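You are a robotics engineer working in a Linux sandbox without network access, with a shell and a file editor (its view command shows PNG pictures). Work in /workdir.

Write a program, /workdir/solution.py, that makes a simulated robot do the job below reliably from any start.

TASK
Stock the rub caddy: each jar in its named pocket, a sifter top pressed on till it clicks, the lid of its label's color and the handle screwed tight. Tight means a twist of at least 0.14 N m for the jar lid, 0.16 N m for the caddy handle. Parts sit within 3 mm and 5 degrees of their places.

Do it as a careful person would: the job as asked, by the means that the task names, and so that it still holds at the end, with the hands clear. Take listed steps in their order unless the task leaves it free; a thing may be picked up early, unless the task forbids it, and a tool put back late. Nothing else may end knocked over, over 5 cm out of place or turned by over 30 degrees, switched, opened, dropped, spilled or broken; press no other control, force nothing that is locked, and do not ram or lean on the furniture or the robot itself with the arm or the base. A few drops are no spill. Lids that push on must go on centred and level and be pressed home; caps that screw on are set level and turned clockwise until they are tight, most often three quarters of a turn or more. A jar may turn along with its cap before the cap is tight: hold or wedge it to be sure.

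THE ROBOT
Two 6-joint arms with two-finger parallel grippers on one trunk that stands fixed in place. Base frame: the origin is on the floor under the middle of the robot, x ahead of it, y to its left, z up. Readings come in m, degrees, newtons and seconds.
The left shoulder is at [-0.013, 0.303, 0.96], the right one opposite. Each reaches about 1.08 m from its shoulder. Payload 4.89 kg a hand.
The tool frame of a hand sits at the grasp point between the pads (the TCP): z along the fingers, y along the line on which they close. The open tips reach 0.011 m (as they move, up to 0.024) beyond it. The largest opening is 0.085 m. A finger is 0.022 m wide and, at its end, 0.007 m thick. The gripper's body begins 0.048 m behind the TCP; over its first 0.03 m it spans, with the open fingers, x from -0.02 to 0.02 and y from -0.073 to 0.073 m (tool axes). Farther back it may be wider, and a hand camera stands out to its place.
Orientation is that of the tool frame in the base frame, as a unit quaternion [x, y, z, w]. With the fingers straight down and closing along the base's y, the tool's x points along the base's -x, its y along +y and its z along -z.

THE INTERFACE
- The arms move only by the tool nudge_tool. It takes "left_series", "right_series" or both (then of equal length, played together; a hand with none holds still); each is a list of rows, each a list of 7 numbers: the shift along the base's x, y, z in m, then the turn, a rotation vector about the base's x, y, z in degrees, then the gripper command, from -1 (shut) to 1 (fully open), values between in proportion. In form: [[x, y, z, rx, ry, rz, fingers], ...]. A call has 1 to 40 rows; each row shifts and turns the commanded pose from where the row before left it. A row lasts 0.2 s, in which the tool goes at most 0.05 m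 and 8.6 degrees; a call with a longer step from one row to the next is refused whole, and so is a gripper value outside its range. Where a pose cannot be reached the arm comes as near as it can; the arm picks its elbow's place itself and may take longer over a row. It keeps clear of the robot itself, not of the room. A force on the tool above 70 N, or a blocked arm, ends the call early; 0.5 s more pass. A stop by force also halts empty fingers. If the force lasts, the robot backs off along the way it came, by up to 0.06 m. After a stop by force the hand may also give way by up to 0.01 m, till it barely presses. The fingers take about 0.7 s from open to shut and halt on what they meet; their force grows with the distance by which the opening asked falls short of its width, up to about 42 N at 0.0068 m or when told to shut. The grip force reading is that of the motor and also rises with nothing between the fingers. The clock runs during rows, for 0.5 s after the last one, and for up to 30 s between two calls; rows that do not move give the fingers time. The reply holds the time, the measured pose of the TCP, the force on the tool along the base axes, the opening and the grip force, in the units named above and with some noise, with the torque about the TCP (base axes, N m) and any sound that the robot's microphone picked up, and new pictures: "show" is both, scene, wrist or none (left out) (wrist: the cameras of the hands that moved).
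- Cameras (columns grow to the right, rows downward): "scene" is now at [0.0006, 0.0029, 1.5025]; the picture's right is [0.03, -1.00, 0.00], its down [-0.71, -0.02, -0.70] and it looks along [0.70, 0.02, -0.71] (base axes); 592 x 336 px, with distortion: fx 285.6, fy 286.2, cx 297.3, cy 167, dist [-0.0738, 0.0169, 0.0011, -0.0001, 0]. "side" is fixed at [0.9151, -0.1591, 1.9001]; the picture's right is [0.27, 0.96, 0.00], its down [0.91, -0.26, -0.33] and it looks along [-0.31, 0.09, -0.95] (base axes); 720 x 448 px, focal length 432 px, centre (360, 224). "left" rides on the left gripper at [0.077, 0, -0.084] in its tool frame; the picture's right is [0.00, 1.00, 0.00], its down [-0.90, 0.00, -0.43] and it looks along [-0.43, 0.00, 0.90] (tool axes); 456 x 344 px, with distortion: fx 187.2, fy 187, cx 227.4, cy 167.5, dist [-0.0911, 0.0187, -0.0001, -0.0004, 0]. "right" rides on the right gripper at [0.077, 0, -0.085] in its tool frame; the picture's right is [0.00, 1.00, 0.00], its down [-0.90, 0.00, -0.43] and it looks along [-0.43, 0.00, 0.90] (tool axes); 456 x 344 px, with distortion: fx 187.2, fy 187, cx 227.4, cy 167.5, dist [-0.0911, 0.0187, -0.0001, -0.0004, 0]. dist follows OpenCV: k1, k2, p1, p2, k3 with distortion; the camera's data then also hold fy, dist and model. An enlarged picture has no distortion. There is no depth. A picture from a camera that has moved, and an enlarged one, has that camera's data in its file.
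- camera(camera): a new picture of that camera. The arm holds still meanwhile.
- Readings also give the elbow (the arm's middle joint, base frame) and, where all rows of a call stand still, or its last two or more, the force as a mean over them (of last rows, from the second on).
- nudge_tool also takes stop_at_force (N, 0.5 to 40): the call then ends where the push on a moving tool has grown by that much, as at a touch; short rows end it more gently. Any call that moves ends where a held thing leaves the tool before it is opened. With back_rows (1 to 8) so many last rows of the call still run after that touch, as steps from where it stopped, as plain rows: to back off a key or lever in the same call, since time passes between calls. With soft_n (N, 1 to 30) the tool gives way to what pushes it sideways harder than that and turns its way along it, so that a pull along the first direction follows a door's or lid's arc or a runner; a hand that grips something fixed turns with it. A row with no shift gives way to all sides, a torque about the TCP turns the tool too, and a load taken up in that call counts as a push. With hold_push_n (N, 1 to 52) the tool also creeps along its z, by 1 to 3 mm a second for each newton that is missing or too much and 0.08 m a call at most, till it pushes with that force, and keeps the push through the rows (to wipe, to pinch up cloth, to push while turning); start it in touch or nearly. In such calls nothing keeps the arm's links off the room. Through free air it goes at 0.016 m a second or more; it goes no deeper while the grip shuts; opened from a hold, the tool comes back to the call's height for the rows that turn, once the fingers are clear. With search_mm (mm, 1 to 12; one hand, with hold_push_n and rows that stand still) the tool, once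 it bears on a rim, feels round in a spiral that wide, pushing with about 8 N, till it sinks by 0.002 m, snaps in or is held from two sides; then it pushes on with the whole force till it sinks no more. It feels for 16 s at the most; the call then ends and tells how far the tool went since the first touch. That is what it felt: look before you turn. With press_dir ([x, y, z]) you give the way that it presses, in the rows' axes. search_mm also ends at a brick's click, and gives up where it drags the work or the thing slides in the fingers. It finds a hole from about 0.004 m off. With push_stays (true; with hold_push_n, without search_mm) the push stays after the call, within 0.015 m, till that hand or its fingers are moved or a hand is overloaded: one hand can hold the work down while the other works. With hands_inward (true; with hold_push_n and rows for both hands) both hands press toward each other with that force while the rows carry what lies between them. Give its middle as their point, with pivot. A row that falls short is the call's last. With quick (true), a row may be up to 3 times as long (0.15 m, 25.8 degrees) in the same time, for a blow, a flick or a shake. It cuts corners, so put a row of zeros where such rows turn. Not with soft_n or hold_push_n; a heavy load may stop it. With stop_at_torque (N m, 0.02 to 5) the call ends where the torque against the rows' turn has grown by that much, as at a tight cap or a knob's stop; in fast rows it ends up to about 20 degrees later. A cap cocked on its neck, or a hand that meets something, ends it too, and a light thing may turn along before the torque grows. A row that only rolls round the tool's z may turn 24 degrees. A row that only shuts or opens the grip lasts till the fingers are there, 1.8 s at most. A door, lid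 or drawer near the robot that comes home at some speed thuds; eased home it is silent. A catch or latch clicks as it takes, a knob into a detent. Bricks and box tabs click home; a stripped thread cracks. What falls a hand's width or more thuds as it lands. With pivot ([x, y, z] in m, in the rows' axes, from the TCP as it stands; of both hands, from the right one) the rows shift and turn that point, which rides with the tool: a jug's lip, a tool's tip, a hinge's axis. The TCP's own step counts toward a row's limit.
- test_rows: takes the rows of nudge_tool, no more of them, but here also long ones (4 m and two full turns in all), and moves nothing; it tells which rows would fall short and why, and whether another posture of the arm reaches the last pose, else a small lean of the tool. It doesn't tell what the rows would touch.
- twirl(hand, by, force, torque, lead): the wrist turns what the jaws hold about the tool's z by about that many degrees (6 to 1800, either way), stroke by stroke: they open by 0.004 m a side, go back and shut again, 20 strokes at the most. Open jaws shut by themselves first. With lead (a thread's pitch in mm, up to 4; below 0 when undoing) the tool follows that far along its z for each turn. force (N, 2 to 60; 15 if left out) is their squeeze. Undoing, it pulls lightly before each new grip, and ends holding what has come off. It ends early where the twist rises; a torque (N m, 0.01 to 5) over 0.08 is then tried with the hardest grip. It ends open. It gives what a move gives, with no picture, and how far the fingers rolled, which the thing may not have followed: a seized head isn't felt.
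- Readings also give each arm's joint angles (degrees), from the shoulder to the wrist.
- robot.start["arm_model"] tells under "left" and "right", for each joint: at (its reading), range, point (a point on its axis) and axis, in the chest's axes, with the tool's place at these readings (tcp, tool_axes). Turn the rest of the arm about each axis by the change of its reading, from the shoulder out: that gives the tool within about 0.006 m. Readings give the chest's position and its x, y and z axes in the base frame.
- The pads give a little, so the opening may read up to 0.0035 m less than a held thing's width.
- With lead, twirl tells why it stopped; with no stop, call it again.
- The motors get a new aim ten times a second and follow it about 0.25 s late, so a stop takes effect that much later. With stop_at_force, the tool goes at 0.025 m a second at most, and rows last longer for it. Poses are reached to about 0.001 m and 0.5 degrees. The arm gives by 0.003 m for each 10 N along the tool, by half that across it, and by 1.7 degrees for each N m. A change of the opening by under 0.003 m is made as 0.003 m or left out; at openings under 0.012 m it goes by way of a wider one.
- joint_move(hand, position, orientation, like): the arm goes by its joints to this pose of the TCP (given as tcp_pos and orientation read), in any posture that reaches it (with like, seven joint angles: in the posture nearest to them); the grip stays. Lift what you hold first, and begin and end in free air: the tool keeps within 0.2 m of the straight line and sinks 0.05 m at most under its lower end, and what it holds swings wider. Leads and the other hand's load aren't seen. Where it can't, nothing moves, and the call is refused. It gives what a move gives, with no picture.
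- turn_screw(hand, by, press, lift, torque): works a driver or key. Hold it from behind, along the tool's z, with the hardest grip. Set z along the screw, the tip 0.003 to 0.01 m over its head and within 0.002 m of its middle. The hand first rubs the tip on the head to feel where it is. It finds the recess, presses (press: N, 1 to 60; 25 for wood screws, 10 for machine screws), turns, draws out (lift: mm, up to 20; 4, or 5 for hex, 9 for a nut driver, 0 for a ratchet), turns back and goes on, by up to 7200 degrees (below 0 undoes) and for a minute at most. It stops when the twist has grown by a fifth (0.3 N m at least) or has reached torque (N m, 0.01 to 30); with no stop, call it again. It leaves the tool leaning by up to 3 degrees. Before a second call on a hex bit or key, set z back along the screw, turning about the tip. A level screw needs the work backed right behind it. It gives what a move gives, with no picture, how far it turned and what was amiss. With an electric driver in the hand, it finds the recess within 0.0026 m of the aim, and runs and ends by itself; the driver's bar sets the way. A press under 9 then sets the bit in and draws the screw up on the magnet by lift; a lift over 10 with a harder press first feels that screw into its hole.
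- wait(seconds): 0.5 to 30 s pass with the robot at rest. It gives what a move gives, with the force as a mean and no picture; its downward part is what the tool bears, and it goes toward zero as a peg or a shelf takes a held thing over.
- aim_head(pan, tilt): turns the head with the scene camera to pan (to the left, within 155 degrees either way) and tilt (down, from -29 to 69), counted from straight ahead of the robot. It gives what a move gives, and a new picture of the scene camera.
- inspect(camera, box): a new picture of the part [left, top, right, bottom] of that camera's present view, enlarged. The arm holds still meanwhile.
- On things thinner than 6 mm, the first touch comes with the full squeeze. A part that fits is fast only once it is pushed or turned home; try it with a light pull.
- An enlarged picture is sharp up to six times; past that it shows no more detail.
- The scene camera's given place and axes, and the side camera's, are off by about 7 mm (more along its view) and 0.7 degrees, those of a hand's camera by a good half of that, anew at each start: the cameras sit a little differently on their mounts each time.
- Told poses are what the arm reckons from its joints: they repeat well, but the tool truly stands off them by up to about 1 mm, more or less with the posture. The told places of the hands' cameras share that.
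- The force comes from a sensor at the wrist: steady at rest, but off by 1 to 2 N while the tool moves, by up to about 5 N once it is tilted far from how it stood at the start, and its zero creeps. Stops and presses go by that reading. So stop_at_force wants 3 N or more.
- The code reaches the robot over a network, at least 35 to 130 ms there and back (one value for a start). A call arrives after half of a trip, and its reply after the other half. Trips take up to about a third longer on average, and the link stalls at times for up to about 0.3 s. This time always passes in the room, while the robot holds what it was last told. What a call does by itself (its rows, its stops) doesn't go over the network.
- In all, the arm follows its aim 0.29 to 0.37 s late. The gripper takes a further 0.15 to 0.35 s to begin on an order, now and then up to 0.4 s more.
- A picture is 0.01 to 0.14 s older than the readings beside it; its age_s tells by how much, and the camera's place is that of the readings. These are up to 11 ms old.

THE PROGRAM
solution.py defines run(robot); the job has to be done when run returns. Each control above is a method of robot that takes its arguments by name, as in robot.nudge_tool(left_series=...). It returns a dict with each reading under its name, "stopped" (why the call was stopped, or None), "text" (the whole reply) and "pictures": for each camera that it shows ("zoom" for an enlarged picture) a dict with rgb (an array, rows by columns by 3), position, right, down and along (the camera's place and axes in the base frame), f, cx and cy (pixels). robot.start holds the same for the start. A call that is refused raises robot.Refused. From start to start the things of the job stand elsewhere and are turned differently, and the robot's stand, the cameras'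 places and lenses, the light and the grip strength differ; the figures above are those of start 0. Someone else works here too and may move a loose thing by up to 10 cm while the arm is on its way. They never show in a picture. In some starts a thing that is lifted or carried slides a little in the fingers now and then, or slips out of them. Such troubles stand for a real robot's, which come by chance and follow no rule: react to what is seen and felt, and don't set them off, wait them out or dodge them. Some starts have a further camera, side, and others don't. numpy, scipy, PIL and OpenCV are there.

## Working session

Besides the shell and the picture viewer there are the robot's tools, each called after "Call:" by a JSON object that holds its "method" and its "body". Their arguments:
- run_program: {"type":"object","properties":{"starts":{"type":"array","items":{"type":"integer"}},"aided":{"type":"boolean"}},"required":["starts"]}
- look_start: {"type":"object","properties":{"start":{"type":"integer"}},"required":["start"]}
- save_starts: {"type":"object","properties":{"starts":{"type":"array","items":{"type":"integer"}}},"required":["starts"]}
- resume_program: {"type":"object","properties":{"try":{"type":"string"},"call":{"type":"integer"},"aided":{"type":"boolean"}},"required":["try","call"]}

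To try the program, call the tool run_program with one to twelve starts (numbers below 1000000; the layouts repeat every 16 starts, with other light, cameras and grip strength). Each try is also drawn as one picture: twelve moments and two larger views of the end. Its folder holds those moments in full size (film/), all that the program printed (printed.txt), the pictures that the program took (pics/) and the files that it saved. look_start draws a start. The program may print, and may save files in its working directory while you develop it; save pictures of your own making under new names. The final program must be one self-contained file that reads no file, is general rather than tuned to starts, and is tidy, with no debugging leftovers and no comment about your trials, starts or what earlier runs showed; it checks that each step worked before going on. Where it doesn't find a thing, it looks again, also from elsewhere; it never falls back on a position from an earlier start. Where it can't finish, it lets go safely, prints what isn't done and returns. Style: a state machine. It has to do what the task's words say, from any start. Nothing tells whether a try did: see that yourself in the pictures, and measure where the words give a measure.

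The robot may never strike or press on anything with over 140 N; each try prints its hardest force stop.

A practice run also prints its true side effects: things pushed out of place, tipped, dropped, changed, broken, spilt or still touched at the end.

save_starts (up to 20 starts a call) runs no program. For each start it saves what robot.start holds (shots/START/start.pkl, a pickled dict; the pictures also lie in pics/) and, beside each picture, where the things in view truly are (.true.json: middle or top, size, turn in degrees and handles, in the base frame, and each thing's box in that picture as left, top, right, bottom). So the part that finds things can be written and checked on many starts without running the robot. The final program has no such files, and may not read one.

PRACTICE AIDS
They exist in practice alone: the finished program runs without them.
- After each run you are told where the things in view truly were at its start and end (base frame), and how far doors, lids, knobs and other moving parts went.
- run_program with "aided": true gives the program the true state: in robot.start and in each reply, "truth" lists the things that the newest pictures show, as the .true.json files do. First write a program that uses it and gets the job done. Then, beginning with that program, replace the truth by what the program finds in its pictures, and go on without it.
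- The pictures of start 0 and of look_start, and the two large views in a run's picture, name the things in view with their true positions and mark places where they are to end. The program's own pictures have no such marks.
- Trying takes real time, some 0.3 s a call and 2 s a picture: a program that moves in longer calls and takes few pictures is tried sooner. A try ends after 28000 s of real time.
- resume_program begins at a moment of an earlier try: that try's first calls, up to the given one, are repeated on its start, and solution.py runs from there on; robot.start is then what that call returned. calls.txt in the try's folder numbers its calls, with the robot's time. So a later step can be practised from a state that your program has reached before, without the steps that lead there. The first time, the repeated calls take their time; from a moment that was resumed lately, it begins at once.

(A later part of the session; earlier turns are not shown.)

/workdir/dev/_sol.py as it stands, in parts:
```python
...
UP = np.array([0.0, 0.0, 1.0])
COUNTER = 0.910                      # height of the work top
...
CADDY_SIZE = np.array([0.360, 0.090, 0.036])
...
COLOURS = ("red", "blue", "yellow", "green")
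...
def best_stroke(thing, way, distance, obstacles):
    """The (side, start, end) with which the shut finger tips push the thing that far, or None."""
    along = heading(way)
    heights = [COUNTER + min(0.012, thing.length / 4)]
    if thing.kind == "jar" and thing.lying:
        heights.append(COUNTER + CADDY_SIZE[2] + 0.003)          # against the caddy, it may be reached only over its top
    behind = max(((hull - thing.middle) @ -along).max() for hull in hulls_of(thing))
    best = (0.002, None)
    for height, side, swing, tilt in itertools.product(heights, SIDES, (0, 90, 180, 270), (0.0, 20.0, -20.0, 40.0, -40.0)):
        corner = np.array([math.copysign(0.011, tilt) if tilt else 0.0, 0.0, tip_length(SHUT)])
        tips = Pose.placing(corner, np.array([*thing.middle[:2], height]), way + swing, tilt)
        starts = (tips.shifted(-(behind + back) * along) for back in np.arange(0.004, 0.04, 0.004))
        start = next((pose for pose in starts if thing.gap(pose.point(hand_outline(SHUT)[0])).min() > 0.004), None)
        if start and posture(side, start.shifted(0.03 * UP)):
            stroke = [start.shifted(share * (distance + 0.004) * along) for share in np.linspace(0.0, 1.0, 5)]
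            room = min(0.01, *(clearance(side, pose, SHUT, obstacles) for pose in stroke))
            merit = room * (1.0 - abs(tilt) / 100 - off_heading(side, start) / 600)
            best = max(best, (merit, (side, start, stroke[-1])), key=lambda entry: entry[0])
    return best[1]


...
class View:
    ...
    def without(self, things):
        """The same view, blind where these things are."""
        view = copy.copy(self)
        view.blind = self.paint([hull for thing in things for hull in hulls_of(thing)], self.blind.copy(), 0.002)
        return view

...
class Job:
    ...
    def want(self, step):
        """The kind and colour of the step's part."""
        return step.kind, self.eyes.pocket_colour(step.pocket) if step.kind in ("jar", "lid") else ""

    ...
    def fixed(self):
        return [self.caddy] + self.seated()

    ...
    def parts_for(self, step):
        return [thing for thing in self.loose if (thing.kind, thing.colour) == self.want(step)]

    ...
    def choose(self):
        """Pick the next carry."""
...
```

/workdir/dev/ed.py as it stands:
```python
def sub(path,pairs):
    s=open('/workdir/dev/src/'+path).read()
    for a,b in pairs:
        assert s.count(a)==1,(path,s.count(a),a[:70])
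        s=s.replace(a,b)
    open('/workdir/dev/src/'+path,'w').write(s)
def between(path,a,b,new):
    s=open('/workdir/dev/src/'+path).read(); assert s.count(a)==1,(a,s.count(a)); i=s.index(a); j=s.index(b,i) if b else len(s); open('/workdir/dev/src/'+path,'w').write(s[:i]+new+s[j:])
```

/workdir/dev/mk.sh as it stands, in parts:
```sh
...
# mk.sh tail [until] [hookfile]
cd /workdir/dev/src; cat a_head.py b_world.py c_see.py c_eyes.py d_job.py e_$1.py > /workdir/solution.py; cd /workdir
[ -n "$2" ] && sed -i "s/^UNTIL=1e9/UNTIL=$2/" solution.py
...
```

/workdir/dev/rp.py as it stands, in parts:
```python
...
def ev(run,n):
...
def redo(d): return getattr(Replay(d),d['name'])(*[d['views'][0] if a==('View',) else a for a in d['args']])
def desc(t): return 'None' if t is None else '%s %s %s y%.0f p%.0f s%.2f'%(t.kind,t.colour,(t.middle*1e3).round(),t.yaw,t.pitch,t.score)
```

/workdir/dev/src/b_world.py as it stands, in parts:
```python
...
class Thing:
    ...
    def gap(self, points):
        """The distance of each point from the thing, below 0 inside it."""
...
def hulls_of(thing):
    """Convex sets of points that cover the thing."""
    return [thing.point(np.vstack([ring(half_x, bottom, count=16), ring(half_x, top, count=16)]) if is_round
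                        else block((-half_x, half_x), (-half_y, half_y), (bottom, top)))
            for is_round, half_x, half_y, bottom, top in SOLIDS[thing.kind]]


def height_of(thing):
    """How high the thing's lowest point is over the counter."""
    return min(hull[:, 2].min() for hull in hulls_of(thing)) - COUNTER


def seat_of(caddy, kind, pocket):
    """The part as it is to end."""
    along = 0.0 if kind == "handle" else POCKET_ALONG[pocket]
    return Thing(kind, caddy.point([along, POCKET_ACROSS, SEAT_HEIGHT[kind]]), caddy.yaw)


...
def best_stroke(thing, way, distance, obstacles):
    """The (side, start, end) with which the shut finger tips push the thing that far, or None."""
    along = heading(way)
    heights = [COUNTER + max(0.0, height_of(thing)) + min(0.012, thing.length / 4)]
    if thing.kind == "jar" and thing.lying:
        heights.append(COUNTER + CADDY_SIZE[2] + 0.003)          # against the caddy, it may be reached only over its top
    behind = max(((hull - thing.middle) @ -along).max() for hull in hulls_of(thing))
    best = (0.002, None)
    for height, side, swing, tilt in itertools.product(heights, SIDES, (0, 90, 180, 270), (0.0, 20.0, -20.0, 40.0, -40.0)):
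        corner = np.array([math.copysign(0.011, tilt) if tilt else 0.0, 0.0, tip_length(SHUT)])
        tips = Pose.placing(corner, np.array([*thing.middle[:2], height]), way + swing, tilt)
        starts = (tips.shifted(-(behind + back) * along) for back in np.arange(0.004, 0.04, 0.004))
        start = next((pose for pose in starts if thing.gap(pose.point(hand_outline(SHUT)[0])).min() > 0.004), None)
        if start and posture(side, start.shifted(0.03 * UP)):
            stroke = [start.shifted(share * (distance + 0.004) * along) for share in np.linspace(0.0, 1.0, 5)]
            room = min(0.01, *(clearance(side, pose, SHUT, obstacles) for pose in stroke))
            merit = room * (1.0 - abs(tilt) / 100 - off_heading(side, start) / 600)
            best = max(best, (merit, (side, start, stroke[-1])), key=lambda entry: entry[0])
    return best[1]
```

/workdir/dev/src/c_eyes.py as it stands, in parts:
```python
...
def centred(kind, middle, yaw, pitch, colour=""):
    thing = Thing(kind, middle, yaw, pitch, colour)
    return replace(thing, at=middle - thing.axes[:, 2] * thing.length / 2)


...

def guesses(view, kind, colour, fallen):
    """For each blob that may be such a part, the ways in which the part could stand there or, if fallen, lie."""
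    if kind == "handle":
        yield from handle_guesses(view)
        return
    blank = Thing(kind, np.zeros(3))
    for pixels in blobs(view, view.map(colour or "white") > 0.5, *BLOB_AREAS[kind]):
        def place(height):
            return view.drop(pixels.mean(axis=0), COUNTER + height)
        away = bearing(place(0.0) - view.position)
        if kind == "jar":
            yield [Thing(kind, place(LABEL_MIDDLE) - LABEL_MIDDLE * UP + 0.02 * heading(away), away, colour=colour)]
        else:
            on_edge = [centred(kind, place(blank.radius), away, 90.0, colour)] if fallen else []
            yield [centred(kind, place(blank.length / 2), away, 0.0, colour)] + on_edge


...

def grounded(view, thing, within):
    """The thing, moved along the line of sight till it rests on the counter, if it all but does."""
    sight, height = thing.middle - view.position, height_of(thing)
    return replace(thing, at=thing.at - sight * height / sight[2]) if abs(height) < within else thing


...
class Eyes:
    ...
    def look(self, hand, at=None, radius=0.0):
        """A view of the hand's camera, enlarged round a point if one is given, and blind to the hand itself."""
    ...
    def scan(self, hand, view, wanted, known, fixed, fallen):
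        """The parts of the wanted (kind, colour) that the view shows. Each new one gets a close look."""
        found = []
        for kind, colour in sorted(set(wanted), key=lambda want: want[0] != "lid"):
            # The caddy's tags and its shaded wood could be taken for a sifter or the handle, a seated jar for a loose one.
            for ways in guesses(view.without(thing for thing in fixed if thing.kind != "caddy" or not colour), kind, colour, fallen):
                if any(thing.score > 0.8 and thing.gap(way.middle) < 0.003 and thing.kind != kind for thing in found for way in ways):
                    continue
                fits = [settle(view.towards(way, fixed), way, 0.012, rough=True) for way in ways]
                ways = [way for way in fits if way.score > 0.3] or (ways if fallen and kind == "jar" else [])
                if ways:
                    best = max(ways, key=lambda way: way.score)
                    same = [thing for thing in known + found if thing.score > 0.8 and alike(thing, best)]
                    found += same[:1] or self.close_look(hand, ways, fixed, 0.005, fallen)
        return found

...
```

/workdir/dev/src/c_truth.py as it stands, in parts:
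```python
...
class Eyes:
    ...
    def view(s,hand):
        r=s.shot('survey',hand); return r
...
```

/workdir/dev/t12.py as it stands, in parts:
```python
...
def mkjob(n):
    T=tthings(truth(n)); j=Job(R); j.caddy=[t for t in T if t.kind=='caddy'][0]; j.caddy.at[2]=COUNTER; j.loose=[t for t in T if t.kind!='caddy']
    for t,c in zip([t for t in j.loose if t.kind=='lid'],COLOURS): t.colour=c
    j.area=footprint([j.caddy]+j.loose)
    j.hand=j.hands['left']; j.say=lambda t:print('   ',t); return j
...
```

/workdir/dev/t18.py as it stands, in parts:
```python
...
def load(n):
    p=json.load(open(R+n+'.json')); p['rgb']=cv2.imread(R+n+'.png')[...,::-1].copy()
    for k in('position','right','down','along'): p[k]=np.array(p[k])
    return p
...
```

Call:
{"method": "run_program", "body": {"starts": [345,347,351,356], "aided": true}}

```text
start 345: the program ran to its end; ended at 1212 s after 667 calls; force stops 0; side effects: none; picture: runs/035_start345/film.png
truly, at the start (base frame, m): rub caddy middle [0.673, 0.619, 0.935], turned 133.0 degrees; beef rub jar middle [0.647, 0.45, 0.958], turned -108.0 degrees; pork rub jar middle [0.456, 0.642, 0.958], turned -61.0 degrees; chicken rub jar middle [0.502, 0.575, 0.958], turned 23.0 degrees; lamb rub jar middle [0.24, 0.702, 0.958], turned 36.0 degrees; sifter top middle [0.373, 0.713, 0.914], turned -117.0 degrees; jar lid middle [0.604, 0.325, 0.92], turned 82.0 degrees; sifter top middle [0.448, 0.465, 0.914], turned -52.0 degrees; jar lid middle [0.337, 0.587, 0.92], turned 120.0 degrees; sifter top middle [0.725, 0.258, 0.914], turned 71.0 degrees; jar lid middle [0.563, 0.415, 0.92], turned -93.0 degrees; sifter top middle [0.865, 0.458, 0.914], turned -68.0 degrees; jar lid middle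 [0.421, 0.545, 0.92], turned -40.0 degrees; caddy handle middle [0.549, 0.51, 0.925], turned -175.0 degrees; dish cloth middle [0.269, 0.935, 0.911], its own corners [[0.305, 0.716, 0.911], [0.481, 0.962, 0.911], [0.236, 1.143, 0.911], [0.061, 0.897, 0.911]], 100% lying open; lid middle [0.531, 1.096, 1.137], turned -35.0 degrees
truly, at the end (base frame, m): rub caddy middle [0.674, 0.62, 0.935], turned 133.0 degrees; beef rub jar middle [0.761, 0.516, 0.97], turned -50.0 degrees; pork rub jar middle [0.708, 0.573, 0.97], turned -50.0 degrees; chicken rub jar middle [0.63, 0.658, 0.97], turned 40.0 degrees; lamb rub jar middle [0.577, 0.714, 0.97], turned 40.0 degrees; sifter top middle [0.708, 0.573, 1.017], turned -147.0 degrees; jar lid middle [0.761, 0.516, 1.015], turned 37.0 degrees; sifter top middle [0.761, 0.516, 1.017], turned -18.0 degrees; jar lid middle [0.708, 0.573, 1.015], turned 98.0 degrees; sifter top middle [0.63, 0.658, 1.017], turned 127.0 degrees; jar lid middle [0.63, 0.658, 1.015], turned -147.0 degrees; sifter top middle [0.577, 0.714, 1.017], turned -35.0 degrees; jar lid middle [0.577, 0.714, 1.015], turned -103.0 degrees; caddy handle middle [0.669, 0.615, 1.013], turned 157.0 degrees
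truly, parts that move: cutlery drawer slides from 0 (shut) to 425 (open) mm: 0 at the start, 0 to 0 on the way, 0 at the end; head of the pepper mill turns from 0 (shut) to 3600 (open) degrees: 0 at the start, 0 to 0 on the way, 0 at the end; dial turns from 0 (shut) to 355 (open) degrees: 0 at the start, 0 to 0 on the way, 0 at the end; corner drawer slides from 0 (shut) to 425 (open) mm: 0 at the start, 0 to 0 on the way, 0 at the end
[drop] sifter  after 0 of 14 rows
[  182 s] sifter BEEF: part has slipped out of fingers
[drop] sifter  after 0 of 16 rows
[  251 s] sifter PORK: part has slipped out of fingers
[drop] sifter  after 5 of 17 rows
[  318 s] sifter CHICKEN: part has slipped out of fingers
[drop] sifter  after 0 of 16 rows
[  382 s] sifter LAMB: part has slipped out of fingers
[drop] lid green after 0 of 12 rows
[  447 s] lid LAMB: part has slipped out of fingers
[drop] lid yellow after 1 of 13 rows
[  480 s] lid CHICKEN: part has slipped out of fingers
[drop] lid red after 0 of 13 rows
[  514 s] lid BEEF: part has slipped out of fingers
[drop] lid blue after 11 of 16 rows
[  550 s] lid PORK: part has slipped out of fingers
[drop] handle  after 17 of 27 rows
[  948 s] handle: part has slipped out of fingers
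[ 1212 s] caddy is stocked
done: jjjjssssllllh

start 347: the program ran to its end; ended at 1362 s after 889 calls; force stops 0; side effects: none; picture: runs/035_start347/film.png
truly, at the start (base frame, m): rub caddy middle [0.935, -0.184, 0.935], turned 87.0 degrees; beef rub jar middle [0.665, -0.311, 0.958], turned -169.0 degrees; pork rub jar middle [0.806, 0.103, 0.958], turned -67.0 degrees; chicken rub jar middle [0.787, -0.12, 0.958], turned -160.0 degrees; lamb rub jar middle [0.678, 0.133, 0.958], turned 39.0 degrees; sifter top middle [0.902, 0.084, 0.914], turned 173.0 degrees; jar lid middle [0.66, -0.217, 0.92], turned -82.0 degrees; sifter top middle [0.818, 0.004, 0.914], turned 125.0 degrees; jar lid middle [0.714, 0.052, 0.92], turned -8.0 degrees; sifter top middle [0.848, 0.186, 0.914], turned -3.0 degrees; jar lid middle [0.851, -0.49, 0.92], turned -162.0 degrees; sifter top middle [0.816, -0.29, 0.914], turned -4.0 degrees; jar lid middle [0.681, -0.043, 0.92], turned 102.0 degrees; caddy handle middle [0.671, -0.145, 0.925], turned -34.0 degrees
truly, at the end (base frame, m): rub caddy middle [0.94, -0.181, 0.935], turned 87.0 degrees; beef rub jar middle [0.925, -0.316, 0.97], turned 175.0 degrees; pork rub jar middle [0.93, -0.239, 0.97], turned -95.0 degrees; chicken rub jar middle [0.936, -0.123, 0.97], turned 175.0 degrees; lamb rub jar middle [0.941, -0.046, 0.97], turned -5.0 degrees; sifter top middle [0.93, -0.239, 1.017], turned 134.0 degrees; jar lid middle [0.925, -0.316, 1.015], turned 169.0 degrees; sifter top middle [0.941, -0.046, 1.017], turned 108.0 degrees; jar lid middle [0.93, -0.239, 1.015], turned -139.0 degrees; sifter top middle [0.936, -0.123, 1.017], turned -53.0 degrees; jar lid middle [0.936, -0.123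, 1.015], turned 107.0 degrees; sifter top middle [0.925, -0.316, 1.017], turned -22.0 degrees; jar lid middle [0.941, -0.046, 1.015], turned -14.0 degrees; caddy handle middle [0.933, -0.181, 1.013], turned -68.0 degrees
truly, parts that move: dial turns from 0 (shut) to 355 (open) degrees: 0 at the start, 0 to 0 on the way, 0 at the end; corner drawer slides from 0 (shut) to 425 (open) mm: 0 at the start, 0 to 0 on the way, 0 at the end; head of the pepper mill turns from 0 (shut) to 3600 (open) degrees: 0 at the start, 0 to 0 on the way, 0 at the end; cutlery drawer slides from 0 (shut) to 425 (open) mm: 0 at the start, 0 to 0 on the way, 0 at the end
[drop] sifter  after 2 of 15 rows
[  168 s] sifter BEEF: part has slipped out of fingers
[drop] sifter  after 0 of 17 rows
[  232 s] sifter PORK: part has slipped out of fingers
[drop] sifter  after 3 of 14 rows
[  294 s] sifter CHICKEN: part has slipped out of fingers
[  364 s] sifter LAMB: laid on its side, to be stood up
[  409 s] sifter LAMB: stood up
[drop] sifter  after 2 of 12 rows
[  442 s] sifter LAMB: part has slipped out of fingers
[drop] lid red after 0 of 14 rows
[  507 s] lid BEEF: part has slipped out of fingers
[drop] lid blue after 9 of 16 rows
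[  542 s] lid PORK: part has slipped out of fingers
[drop] lid yellow after 0 of 16 rows
[  574 s] lid CHICKEN: part has slipped out of fingers
[  594 s] lid LAMB: part is not where it was
[drop] lid green after 1 of 11 rows
[  904 s] lid LAMB: part has slipped out of fingers
[drop] handle  after 13 of 34 rows
[ 1033 s] handle: part has slipped out of fingers
[ 1362 s] caddy is stocked
done: jjjjssssllllh

start 351: the program ran to its end; ended at 1947 s after 1024 calls; force stops 0; side effects: rub lid beef on the floor; rub handle on the floor; picture: runs/035_start351/film.png
truly, at the start (base frame, m): rub caddy middle [0.933, -0.048, 0.935], turned -76.0 degrees; beef rub jar middle [0.787, -0.229, 0.958], turned -155.0 degrees; pork rub jar middle [0.632, 0.226, 0.958], turned 139.0 degrees; chicken rub jar middle [0.794, -0.343, 0.958], turned 62.0 degrees; lamb rub jar middle [0.759, 0.042, 0.958], turned -136.0 degrees; sifter top middle [0.76, -0.05, 0.914], turned 122.0 degrees; jar lid middle [0.643, -0.049, 0.92], turned 124.0 degrees; sifter top middle [0.678, -0.288, 0.914], turned -74.0 degrees; jar lid middle [0.668, 0.111, 0.92], turned -79.0 degrees; sifter top middle [0.746, 0.123, 0.914], turned -109.0 degrees; jar lid middle [0.779, -0.474, 0.92], turned 140.0 degrees; sifter top middle [0.901, -0.364, 0.914], turned 44.0 degrees; jar lid middle [0.735, -0.118, 0.92], turned -89.0 degrees; caddy handle middle [0.62, -0.188, 0.919], turned -81.0 degrees
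truly, at the end (base frame, m): rub caddy middle [0.933, -0.048, 0.935], turned -76.0 degrees; beef rub jar middle [0.908, 0.084, 0.97], turned -76.0 degrees; pork rub jar middle [0.926, 0.01, 0.97], turned 101.0 degrees; chicken rub jar middle [0.953, -0.103, 0.97], turned 101.0 degrees; lamb rub jar middle [0.971, -0.178, 0.97], turned -166.0 degrees; sifter top middle [0.953, -0.103, 1.017], turned 115.0 degrees; jar lid middle [0.465, 0.02, 0.01], turned 36.0 degrees; sifter top middle [0.971, -0.178, 1.017], turned 170.0 degrees; jar lid middle [0.926, 0.01, 1.015], turned 157.0 degrees; sifter top middle [0.908, 0.084, 1.017], turned -71.0 degrees; jar lid middle [0.953, -0.103, 1.015], turned -82.0 degrees; sifter top middle [0.926, 0.01, 1.017], turned 56.0 degrees; jar lid middle [0.921, -0.166, 0.956], turned -98.0 degrees; caddy handle middle [0.138, 0.442, 0.015], turned -166.0 degrees
truly, parts that move: cutlery drawer slides from 0 (shut) to 425 (open) mm: 0 at the start, 0 to 0 on the way, 0 at the end; corner drawer slides from 0 (shut) to 425 (open) mm: 0 at the start, 0 to 0 on the way, 0 at the end; dial turns from 0 (shut) to 355 (open) degrees: 0 at the start, 0 to 0 on the way, 0 at the end; head of the pepper mill turns from 0 (shut) to 3600 (open) degrees: 0 at the start, 0 to 0 on the way, 0 at the end
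[drop] sifter  after 0 of 18 rows
[  211 s] sifter BEEF: part has slipped out of fingers
[drop] sifter  after 10 of 16 rows
[  297 s] sifter PORK: part has slipped out of fingers
[drop] sifter  after 0 of 11 rows
[  382 s] sifter CHICKEN: part has slipped out of fingers
[  474 s] sifter LAMB: laid on its side, to be stood up
[  536 s] sifter LAMB: stood up
[drop] sifter  after 1 of 13 rows
[  593 s] sifter LAMB: part has slipped out of fingers
[drop] lid green after 9 of 13 rows
[  680 s] lid LAMB: part has slipped out of fingers
[drop] lid red after 4 of 14 rows
[  721 s] lid BEEF: part has slipped out of fingers
[survey] 4 of 5
[drop] lid yellow after 3 of 17 rows
[  807 s] lid CHICKEN: part has slipped out of fingers
[survey] 4 of 5
[drop] lid blue after 6 of 13 rows
[  897 s] lid PORK: part has slipped out of fingers
[survey] 4 of 5
[ 1090 s] lid CHICKEN: laid on its side, to be stood up
[survey] 3 of 4
[ 1172 s] lid CHICKEN: stood up
[survey] 3 of 4
[ 1324 s] lid LAMB: hands cannot get at it
[survey] 2 of 3
[ 1379 s] lid LAMB: hands cannot get at it
[survey] 2 of 3
[ 1437 s] lid LAMB: hands cannot get at it
[survey] 2 of 3
[ 1495 s] lid BEEF: not found, looking again
[survey] 2 of 3
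[ 1549 s] lid BEEF: not found, looking again
[survey] 2 of 3
[ 1606 s] lid BEEF: not found, looking again
[survey] 2 of 3
[drop] handle  after 16 of 37 rows
[ 1836 s] handle: part has slipped out of fingers
[survey] 1 of 3
[ 1891 s] handle: not found, looking again
[survey] 1 of 3
[ 1941 s] handle: not found, looking again
[survey] 1 of 3
[ 1947 s] not done: lid BEEF, lid LAMB, handle
done: jjjjssssll

start 356: the program ran to its end; ended at 1930 s after 1072 calls; force stops 0; side effects: none; picture: runs/035_start356/film.png
truly, at the start (base frame, m): rub caddy middle [0.914, -0.088, 0.935], turned 90.0 degrees; beef rub jar middle [0.887, -0.325, 0.958], turned -17.0 degrees; pork rub jar middle [0.781, 0.136, 0.958], turned -88.0 degrees; chicken rub jar middle [0.764, -0.163, 0.958], turned 171.0 degrees; lamb rub jar middle [0.646, 0.088, 0.958], turned -83.0 degrees; sifter top middle [0.891, 0.139, 0.914], turned -55.0 degrees; jar lid middle [0.738, 0.032, 0.92], turned 160.0 degrees; sifter top middle [0.74, -0.064, 0.914], turned -180.0 degrees; jar lid middle [0.815, 0.002, 0.92], turned 38.0 degrees; sifter top middle [0.664, -0.196, 0.914], turned -154.0 degrees; jar lid middle [0.782, -0.43, 0.92], turned -76.0 degrees; sifter top middle [0.644, -0.267, 0.914], turned 167.0 degrees; jar lid middle [0.678, -0.083, 0.92], turned 72.0 degrees; caddy handle middle [0.738, -0.283, 0.925], turned -173.0 degrees
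truly, at the end (base frame, m): rub caddy middle [0.916, -0.087, 0.935], turned 90.0 degrees; beef rub jar middle [0.909, -0.223, 0.97], turned -2.0 degrees; pork rub jar middle [0.909, -0.145, 0.97], turned -90.0 degrees; chicken rub jar middle [0.908, -0.029, 0.97], turned 178.0 degrees; lamb rub jar middle [0.908, 0.047, 0.97], turned -92.0 degrees; sifter top middle [0.908, -0.029, 1.017], turned -47.0 degrees; jar lid middle [0.909, -0.223, 1.015], turned 36.0 degrees; sifter top middle [0.908, 0.047, 1.017], turned -170.0 degrees; jar lid middle [0.876, -0.104, 0.956], turned 41.0 degrees; sifter top middle [0.909, -0.223, 1.017], turned 178.0 degrees; jar lid middle [0.908, -0.029, 1.015], turned -170.0 degrees; sifter top middle [0.909, -0.145, 1.017], turned 69.0 degrees; jar lid middle [0.908, 0.047, 1.015], turned 12.0 degrees; caddy handle middle [0.909, -0.087, 1.013], turned 169.0 degrees
truly, parts that move: corner drawer slides from 0 (shut) to 425 (open) mm: 0 at the start, 0 to 0 on the way, 0 at the end; cutlery drawer slides from 0 (shut) to 425 (open) mm: 0 at the start, 0 to 0 on the way, 0 at the end; dial turns from 0 (shut) to 355 (open) degrees: 0 at the start, 0 to 0 on the way, 0 at the end; head of the pepper mill turns from 0 (shut) to 3600 (open) degrees: 0 at the start, 0 to 0 on the way, 0 at the end
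[drop] sifter  after 3 of 12 rows
[  209 s] sifter BEEF: part has slipped out of fingers
[drop] sifter  after 5 of 14 rows
[  297 s] sifter PORK: part has slipped out of fingers
[drop] sifter  after 3 of 11 rows
[  395 s] sifter CHICKEN: part has slipped out of fingers
[  453 s] sifter CHICKEN: stopped 7.3 mm above its seat
[  462 s] sifter CHICKEN: stopped 5.3 mm above its seat
[  517 s] sifter LAMB: laid on its side, to be stood up
[  585 s] sifter LAMB: stood up
[drop] sifter  after 0 of 12 rows
[  628 s] sifter LAMB: part has slipped out of fingers
[drop] lid green after 4 of 13 rows
[  715 s] lid LAMB: part has slipped out of fingers
[drop] lid red after 8 of 14 rows
[  757 s] lid BEEF: part has slipped out of fingers
[drop] lid blue after 7 of 11 rows
[  812 s] lid PORK: part has slipped out of fingers
[drop] lid yellow after 0 of 17 rows
[  890 s] lid CHICKEN: part has slipped out of fingers
[ 1279 s] lid PORK: hands cannot get at it
[ 1313 s] lid PORK: hands cannot get at it
[ 1363 s] lid PORK: hands cannot get at it
[drop] handle  after 23 of 31 rows
[ 1463 s] handle: part has slipped out of fingers
[ 1930 s] not done: lid PORK
done: jjjjsssslllh
```

```bash
cd /workdir; grep "loose lid" runs/035_start356/out.txt | tail -4; grep "loose lid" runs/035_start351/out.txt | tail -3; cd dev; python - <<'E'
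from ed import *
sub('b_world.py',[
("""    heights = [COUNTER + min(0.012, thing.length / 4)]
""","""    heights = [COUNTER + max(0.0, height_of(thing)) + min(0.012, thing.length / 4)]
"""),
("""def seat_of(""",'''def height_of(thing):
    """How high the thing's lowest point is over the counter."""
    return min(hull[:, 2].min() for hull in hulls_of(thing)) - COUNTER


def seat_of('''),
])
between('c_eyes.py','def height_of(thing):','def grounded(','')
E
cat > t24.py <<'E'
from t22 import *
def case(n,kind,colour,mid,pitch,donek,h=CADDY_SIZE[2]):
    j=mkjob(n); j.eyes.tag_words=np.eye(4); j.eyes.jar_words={c:np.eye(4)[i] for i,c in enumerate(COLOURS)}
    step=[s for s in j.steps if j.want(s)==(kind,colour)][0]
    for s in j.steps:
        if s.kind in donek and s is not step: j.loose.remove(j.parts_for(s)[0]); s.done=True
    j.loose.remove(j.parts_for(step)[0])
    t=centred(kind,np.array([*mid,COUNTER]),0.,pitch,colour); t.at=t.at+(h-height_of(t))*UP; j.loose.append(t); j.open_steps=lambda:[step]; j.say=lambda t:0
    o=[]
    for k in range(6):
        t0=time.time(); s=j.choose()
        if s in(j.finish,j.survey): o.append('FAIL'); break
        p=j.plan; j.hand=j.hands[p.side]
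        if s==j.push:
            d=p.end.at-p.start.at; d*=1-.004/np.linalg.norm(d); t=j.part; t.at=t.at+d
            if j.caddy.gap(t.at-.003*UP)>0: t.at=t.at-height_of(t)*UP
            o.append('push%s'%(d[:2]*1e3).round()); continue
        j.loose.remove(j.part); o.append('seat' if p.seats else 'move')
        if p.seats: break
        j.loose.append(p.goal)
    return o
if __name__=='__main__':
    for pitch in (0.,180.):
        print(case(4,'lid','blue',(.876,-.104),pitch,('jar','sifter','lid')))
        print(case(15,'lid','green',(.921,-.166),pitch,('jar','sifter','lid')))
E
python t24.py
```

```text
    loose lid blue [883. -79. 949.] y65 p81.7 r0 s0.74 err [ 0.2  4.4 -5.3] dy 0.0 tilt 0
    loose lid blue [888. -87. 952.] y20 p90.0 r0 s0.70 err [ 0.   1.8 -3.6] dy 0.0 tilt 0
    loose lid blue [888. -87. 953.] y20 p90.0 r0 s0.72 err [-0.   1.7 -3.2] dy 0.0 tilt 0
    loose lid blue [891. -96. 945.] y15 p82.2 r0 s0.70 err [ 5.1  2.9 -9.6] dy 0.0 tilt 0
    loose lid green [ 927. -152.  948.] y61 p90.0 r0 s0.80 err [ 1.1  5.5 -8.3] dy 0.0 tilt 0
    loose lid green [ 927. -151.  948.] y61 p90.0 r0 s0.78 err [ 1.2  6.  -8.4] dy 0.0 tilt 0
    loose lid green [ 927. -151.  948.] y61 p90.0 r0 s0.78 err [ 1.2  6.  -8.4] dy 0.0 tilt 0
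['seat']
['seat']
['move', 'move', 'seat']
['move', 'move', 'seat']
```

```bash
cd /workdir/dev; python - <<'E'
from ed import *
sub('c_eyes.py',[
('''def guesses(view, kind, colour, fallen):
    """For each blob that may be such a part, the ways in which the part could stand there or, if fallen, lie."""''',
'''def guesses(view, kind, colour, caddy, fallen):
    """For each blob that may be such a part, the ways in which the part could stand there or could have fallen there."""'''),
("""            on_edge = [centred(kind, place(blank.radius), away, 90.0, colour)] if fallen else []
            yield [centred(kind, place(blank.length / 2), away, 0.0, colour)] + on_edge
""","""            upright, on_caddy = (centred(kind, place(ground + blank.length / 2), away, 0.0, colour) for ground in (0.0, CADDY_SIZE[2]))
            on_edge = centred(kind, place(blank.radius), away, 90.0, colour)
            yield [upright] + ([on_edge] + [on_caddy] * bool(caddy.gap(on_caddy.at) < 0.005) if fallen else [])
"""),
("""            for ways in guesses(view.without(thing for thing in fixed if thing.kind != "caddy" or not colour), kind, colour, fallen):
""","""            for ways in guesses(view.without(fixed[1:] if colour else fixed), kind, colour, fixed[0], fallen):
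"""),
('''Each new one gets a close look."""
        found = []''','''Each new one gets a close look.

        fixed lists the caddy and then what is seated in it.
        """
        found = []'''),
])
E
python - <<'E'
from rp import *
for run,col in (('035_start356','blue'),('035_start351','green')):
    k=0
    for f in sorted(glob.glob(f'/workdir/runs/{run}/e*.pkl'))[::-1]:
        r=pickle.load(open(f,'rb'))
        if r['name']=='scan' and ('lid',col) in r['args'][2] and any(t[1]['kind']=='lid' and t[1]['colour']==col for t in r['result']):
            d=ev(run,int(f[-7:-4])); d['args'][2]=[('lid',col)]; d['args'][3]=[]
            out=redo(d); T=[t['centre'] for t in d['truth'] if t['name']=='jar lid' and .94<t['centre'][2]<.99]
            print(run,d['n'],[desc(t) for t in d['result'] if t.colour==col],'->',[desc(t) for t in out],T); k+=1
            if k>=5: break
E
```

```text
035_start356 157 ['lid blue [881. -99. 946.] y15 p82 s0.70'] -> ['lid blue [ 877. -100.  953.] y17 p0 s1.00'] [[0.876, -0.102, 0.956]]
035_start356 156 ['lid blue [ 891. -103.  937.] y-5 p90 s0.54'] -> ['lid blue [ 877. -101.  953.] y-3 p0 s0.91'] [[0.876, -0.102, 0.956]]
035_start356 155 ['lid blue [ 879. -106.  950.] y-61 p85 s0.61'] -> ['lid blue [ 878. -104.  955.] y-58 p0 s0.81'] [[0.876, -0.102, 0.956]]
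035_start356 153 ['lid blue [ 881. -106.  948.] y-44 p77 s0.50'] -> ['lid blue [ 878. -104.  954.] y-39 p0 s0.82'] [[0.876, -0.102, 0.956]]
035_start356 152 ['lid blue [ 887. -102.  942.] y-11 p90 s0.46'] -> ['lid blue [ 877. -101.  953.] y-3 p0 s0.91'] [[0.876, -0.102, 0.956]]
035_start351 240 ['lid green [ 928. -175.  944.] y-61 p94 s0.59'] -> ['lid green [ 923. -167.  955.] y-60 p0 s0.83'] [[0.921, -0.166, 0.956]]
035_start351 239 ['lid green [ 923. -167.  950.] y-11 p73 s0.54'] -> ['lid green [ 922. -166.  954.] y-12 p0 s0.99'] [[0.921, -0.166, 0.956]]
035_start351 238 ['lid green [ 923. -165.  949.] y12 p81 s0.63'] -> ['lid green [ 921. -166.  954.] y13 p0 s0.99'] [[0.921, -0.166, 0.956]]
035_start351 237 ['lid green [ 921. -164.  950.] y48 p76 s0.59'] -> ['lid green [ 921. -165.  954.] y47 p0 s0.95'] [[0.921, -0.166, 0.956]]
035_start351 236 ['lid green [ 922. -160.  948.] y61 p90 s0.78'] -> ['lid green [ 920. -164.  954.] y59 p0 s0.96'] [[0.921, -0.166, 0.956]]
```

```bash
cd /workdir; ls; ls dev dev/src; cat dev/mk.sh; wc -l dev/src/*
```

```text
dev
pics
runs
shots
solution.py
start0
view
dev:
_sol.py
base.py
cam.py
e1.py
e2.py
ed.py
fallen.pkl
h_cock.py
h_drop.py
h_drop2.py
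k.py
lib.py
logs.py
lst.py
map.py
mk.sh
mont.py
mounts.pkl
rp.py
safe_v1.py
src
src_v1
st.py
t1.py
t10.py
t11.py
t12.py
t12o.py
t13.py
t14.py
t15.py
t16.py
t17.py
t18.py
t19.py
t2.py
t20.py
t21.py
t22.py
t23.py
t24.py
t3.py
t4.py
t5.py
t6.py
t7.py
t8.py
t9.py
t_conv.py
t_plan.py
t_reach.py
truth.py

dev/src:
a_head.py
b_world.py
c_eyes.py
c_see.py
c_truth.py
d_job.py
e_dev.py
e_run.py
e_x1.py
#!/bin/bash
# mk.sh tail [until] [hookfile]
cd /workdir/dev/src; cat a_head.py b_world.py c_see.py c_eyes.py d_job.py e_$1.py > /workdir/solution.py; cd /workdir
[ -n "$2" ] && sed -i "s/^UNTIL=1e9/UNTIL=$2/" solution.py
[ -n "$3" ] && sed -i "/#HOOK/r /workdir/dev/$3" solution.py
python -c "import solution" && wc -l solution.py; python -m pyflakes solution.py 2>/dev/null
   283 dev/src/a_head.py
   383 dev/src/b_world.py
   425 dev/src/c_eyes.py
   315 dev/src/c_see.py
    93 dev/src/c_truth.py
   675 dev/src/d_job.py
    80 dev/src/e_dev.py
     4 dev/src/e_run.py
    18 dev/src/e_x1.py
  2276 total
```

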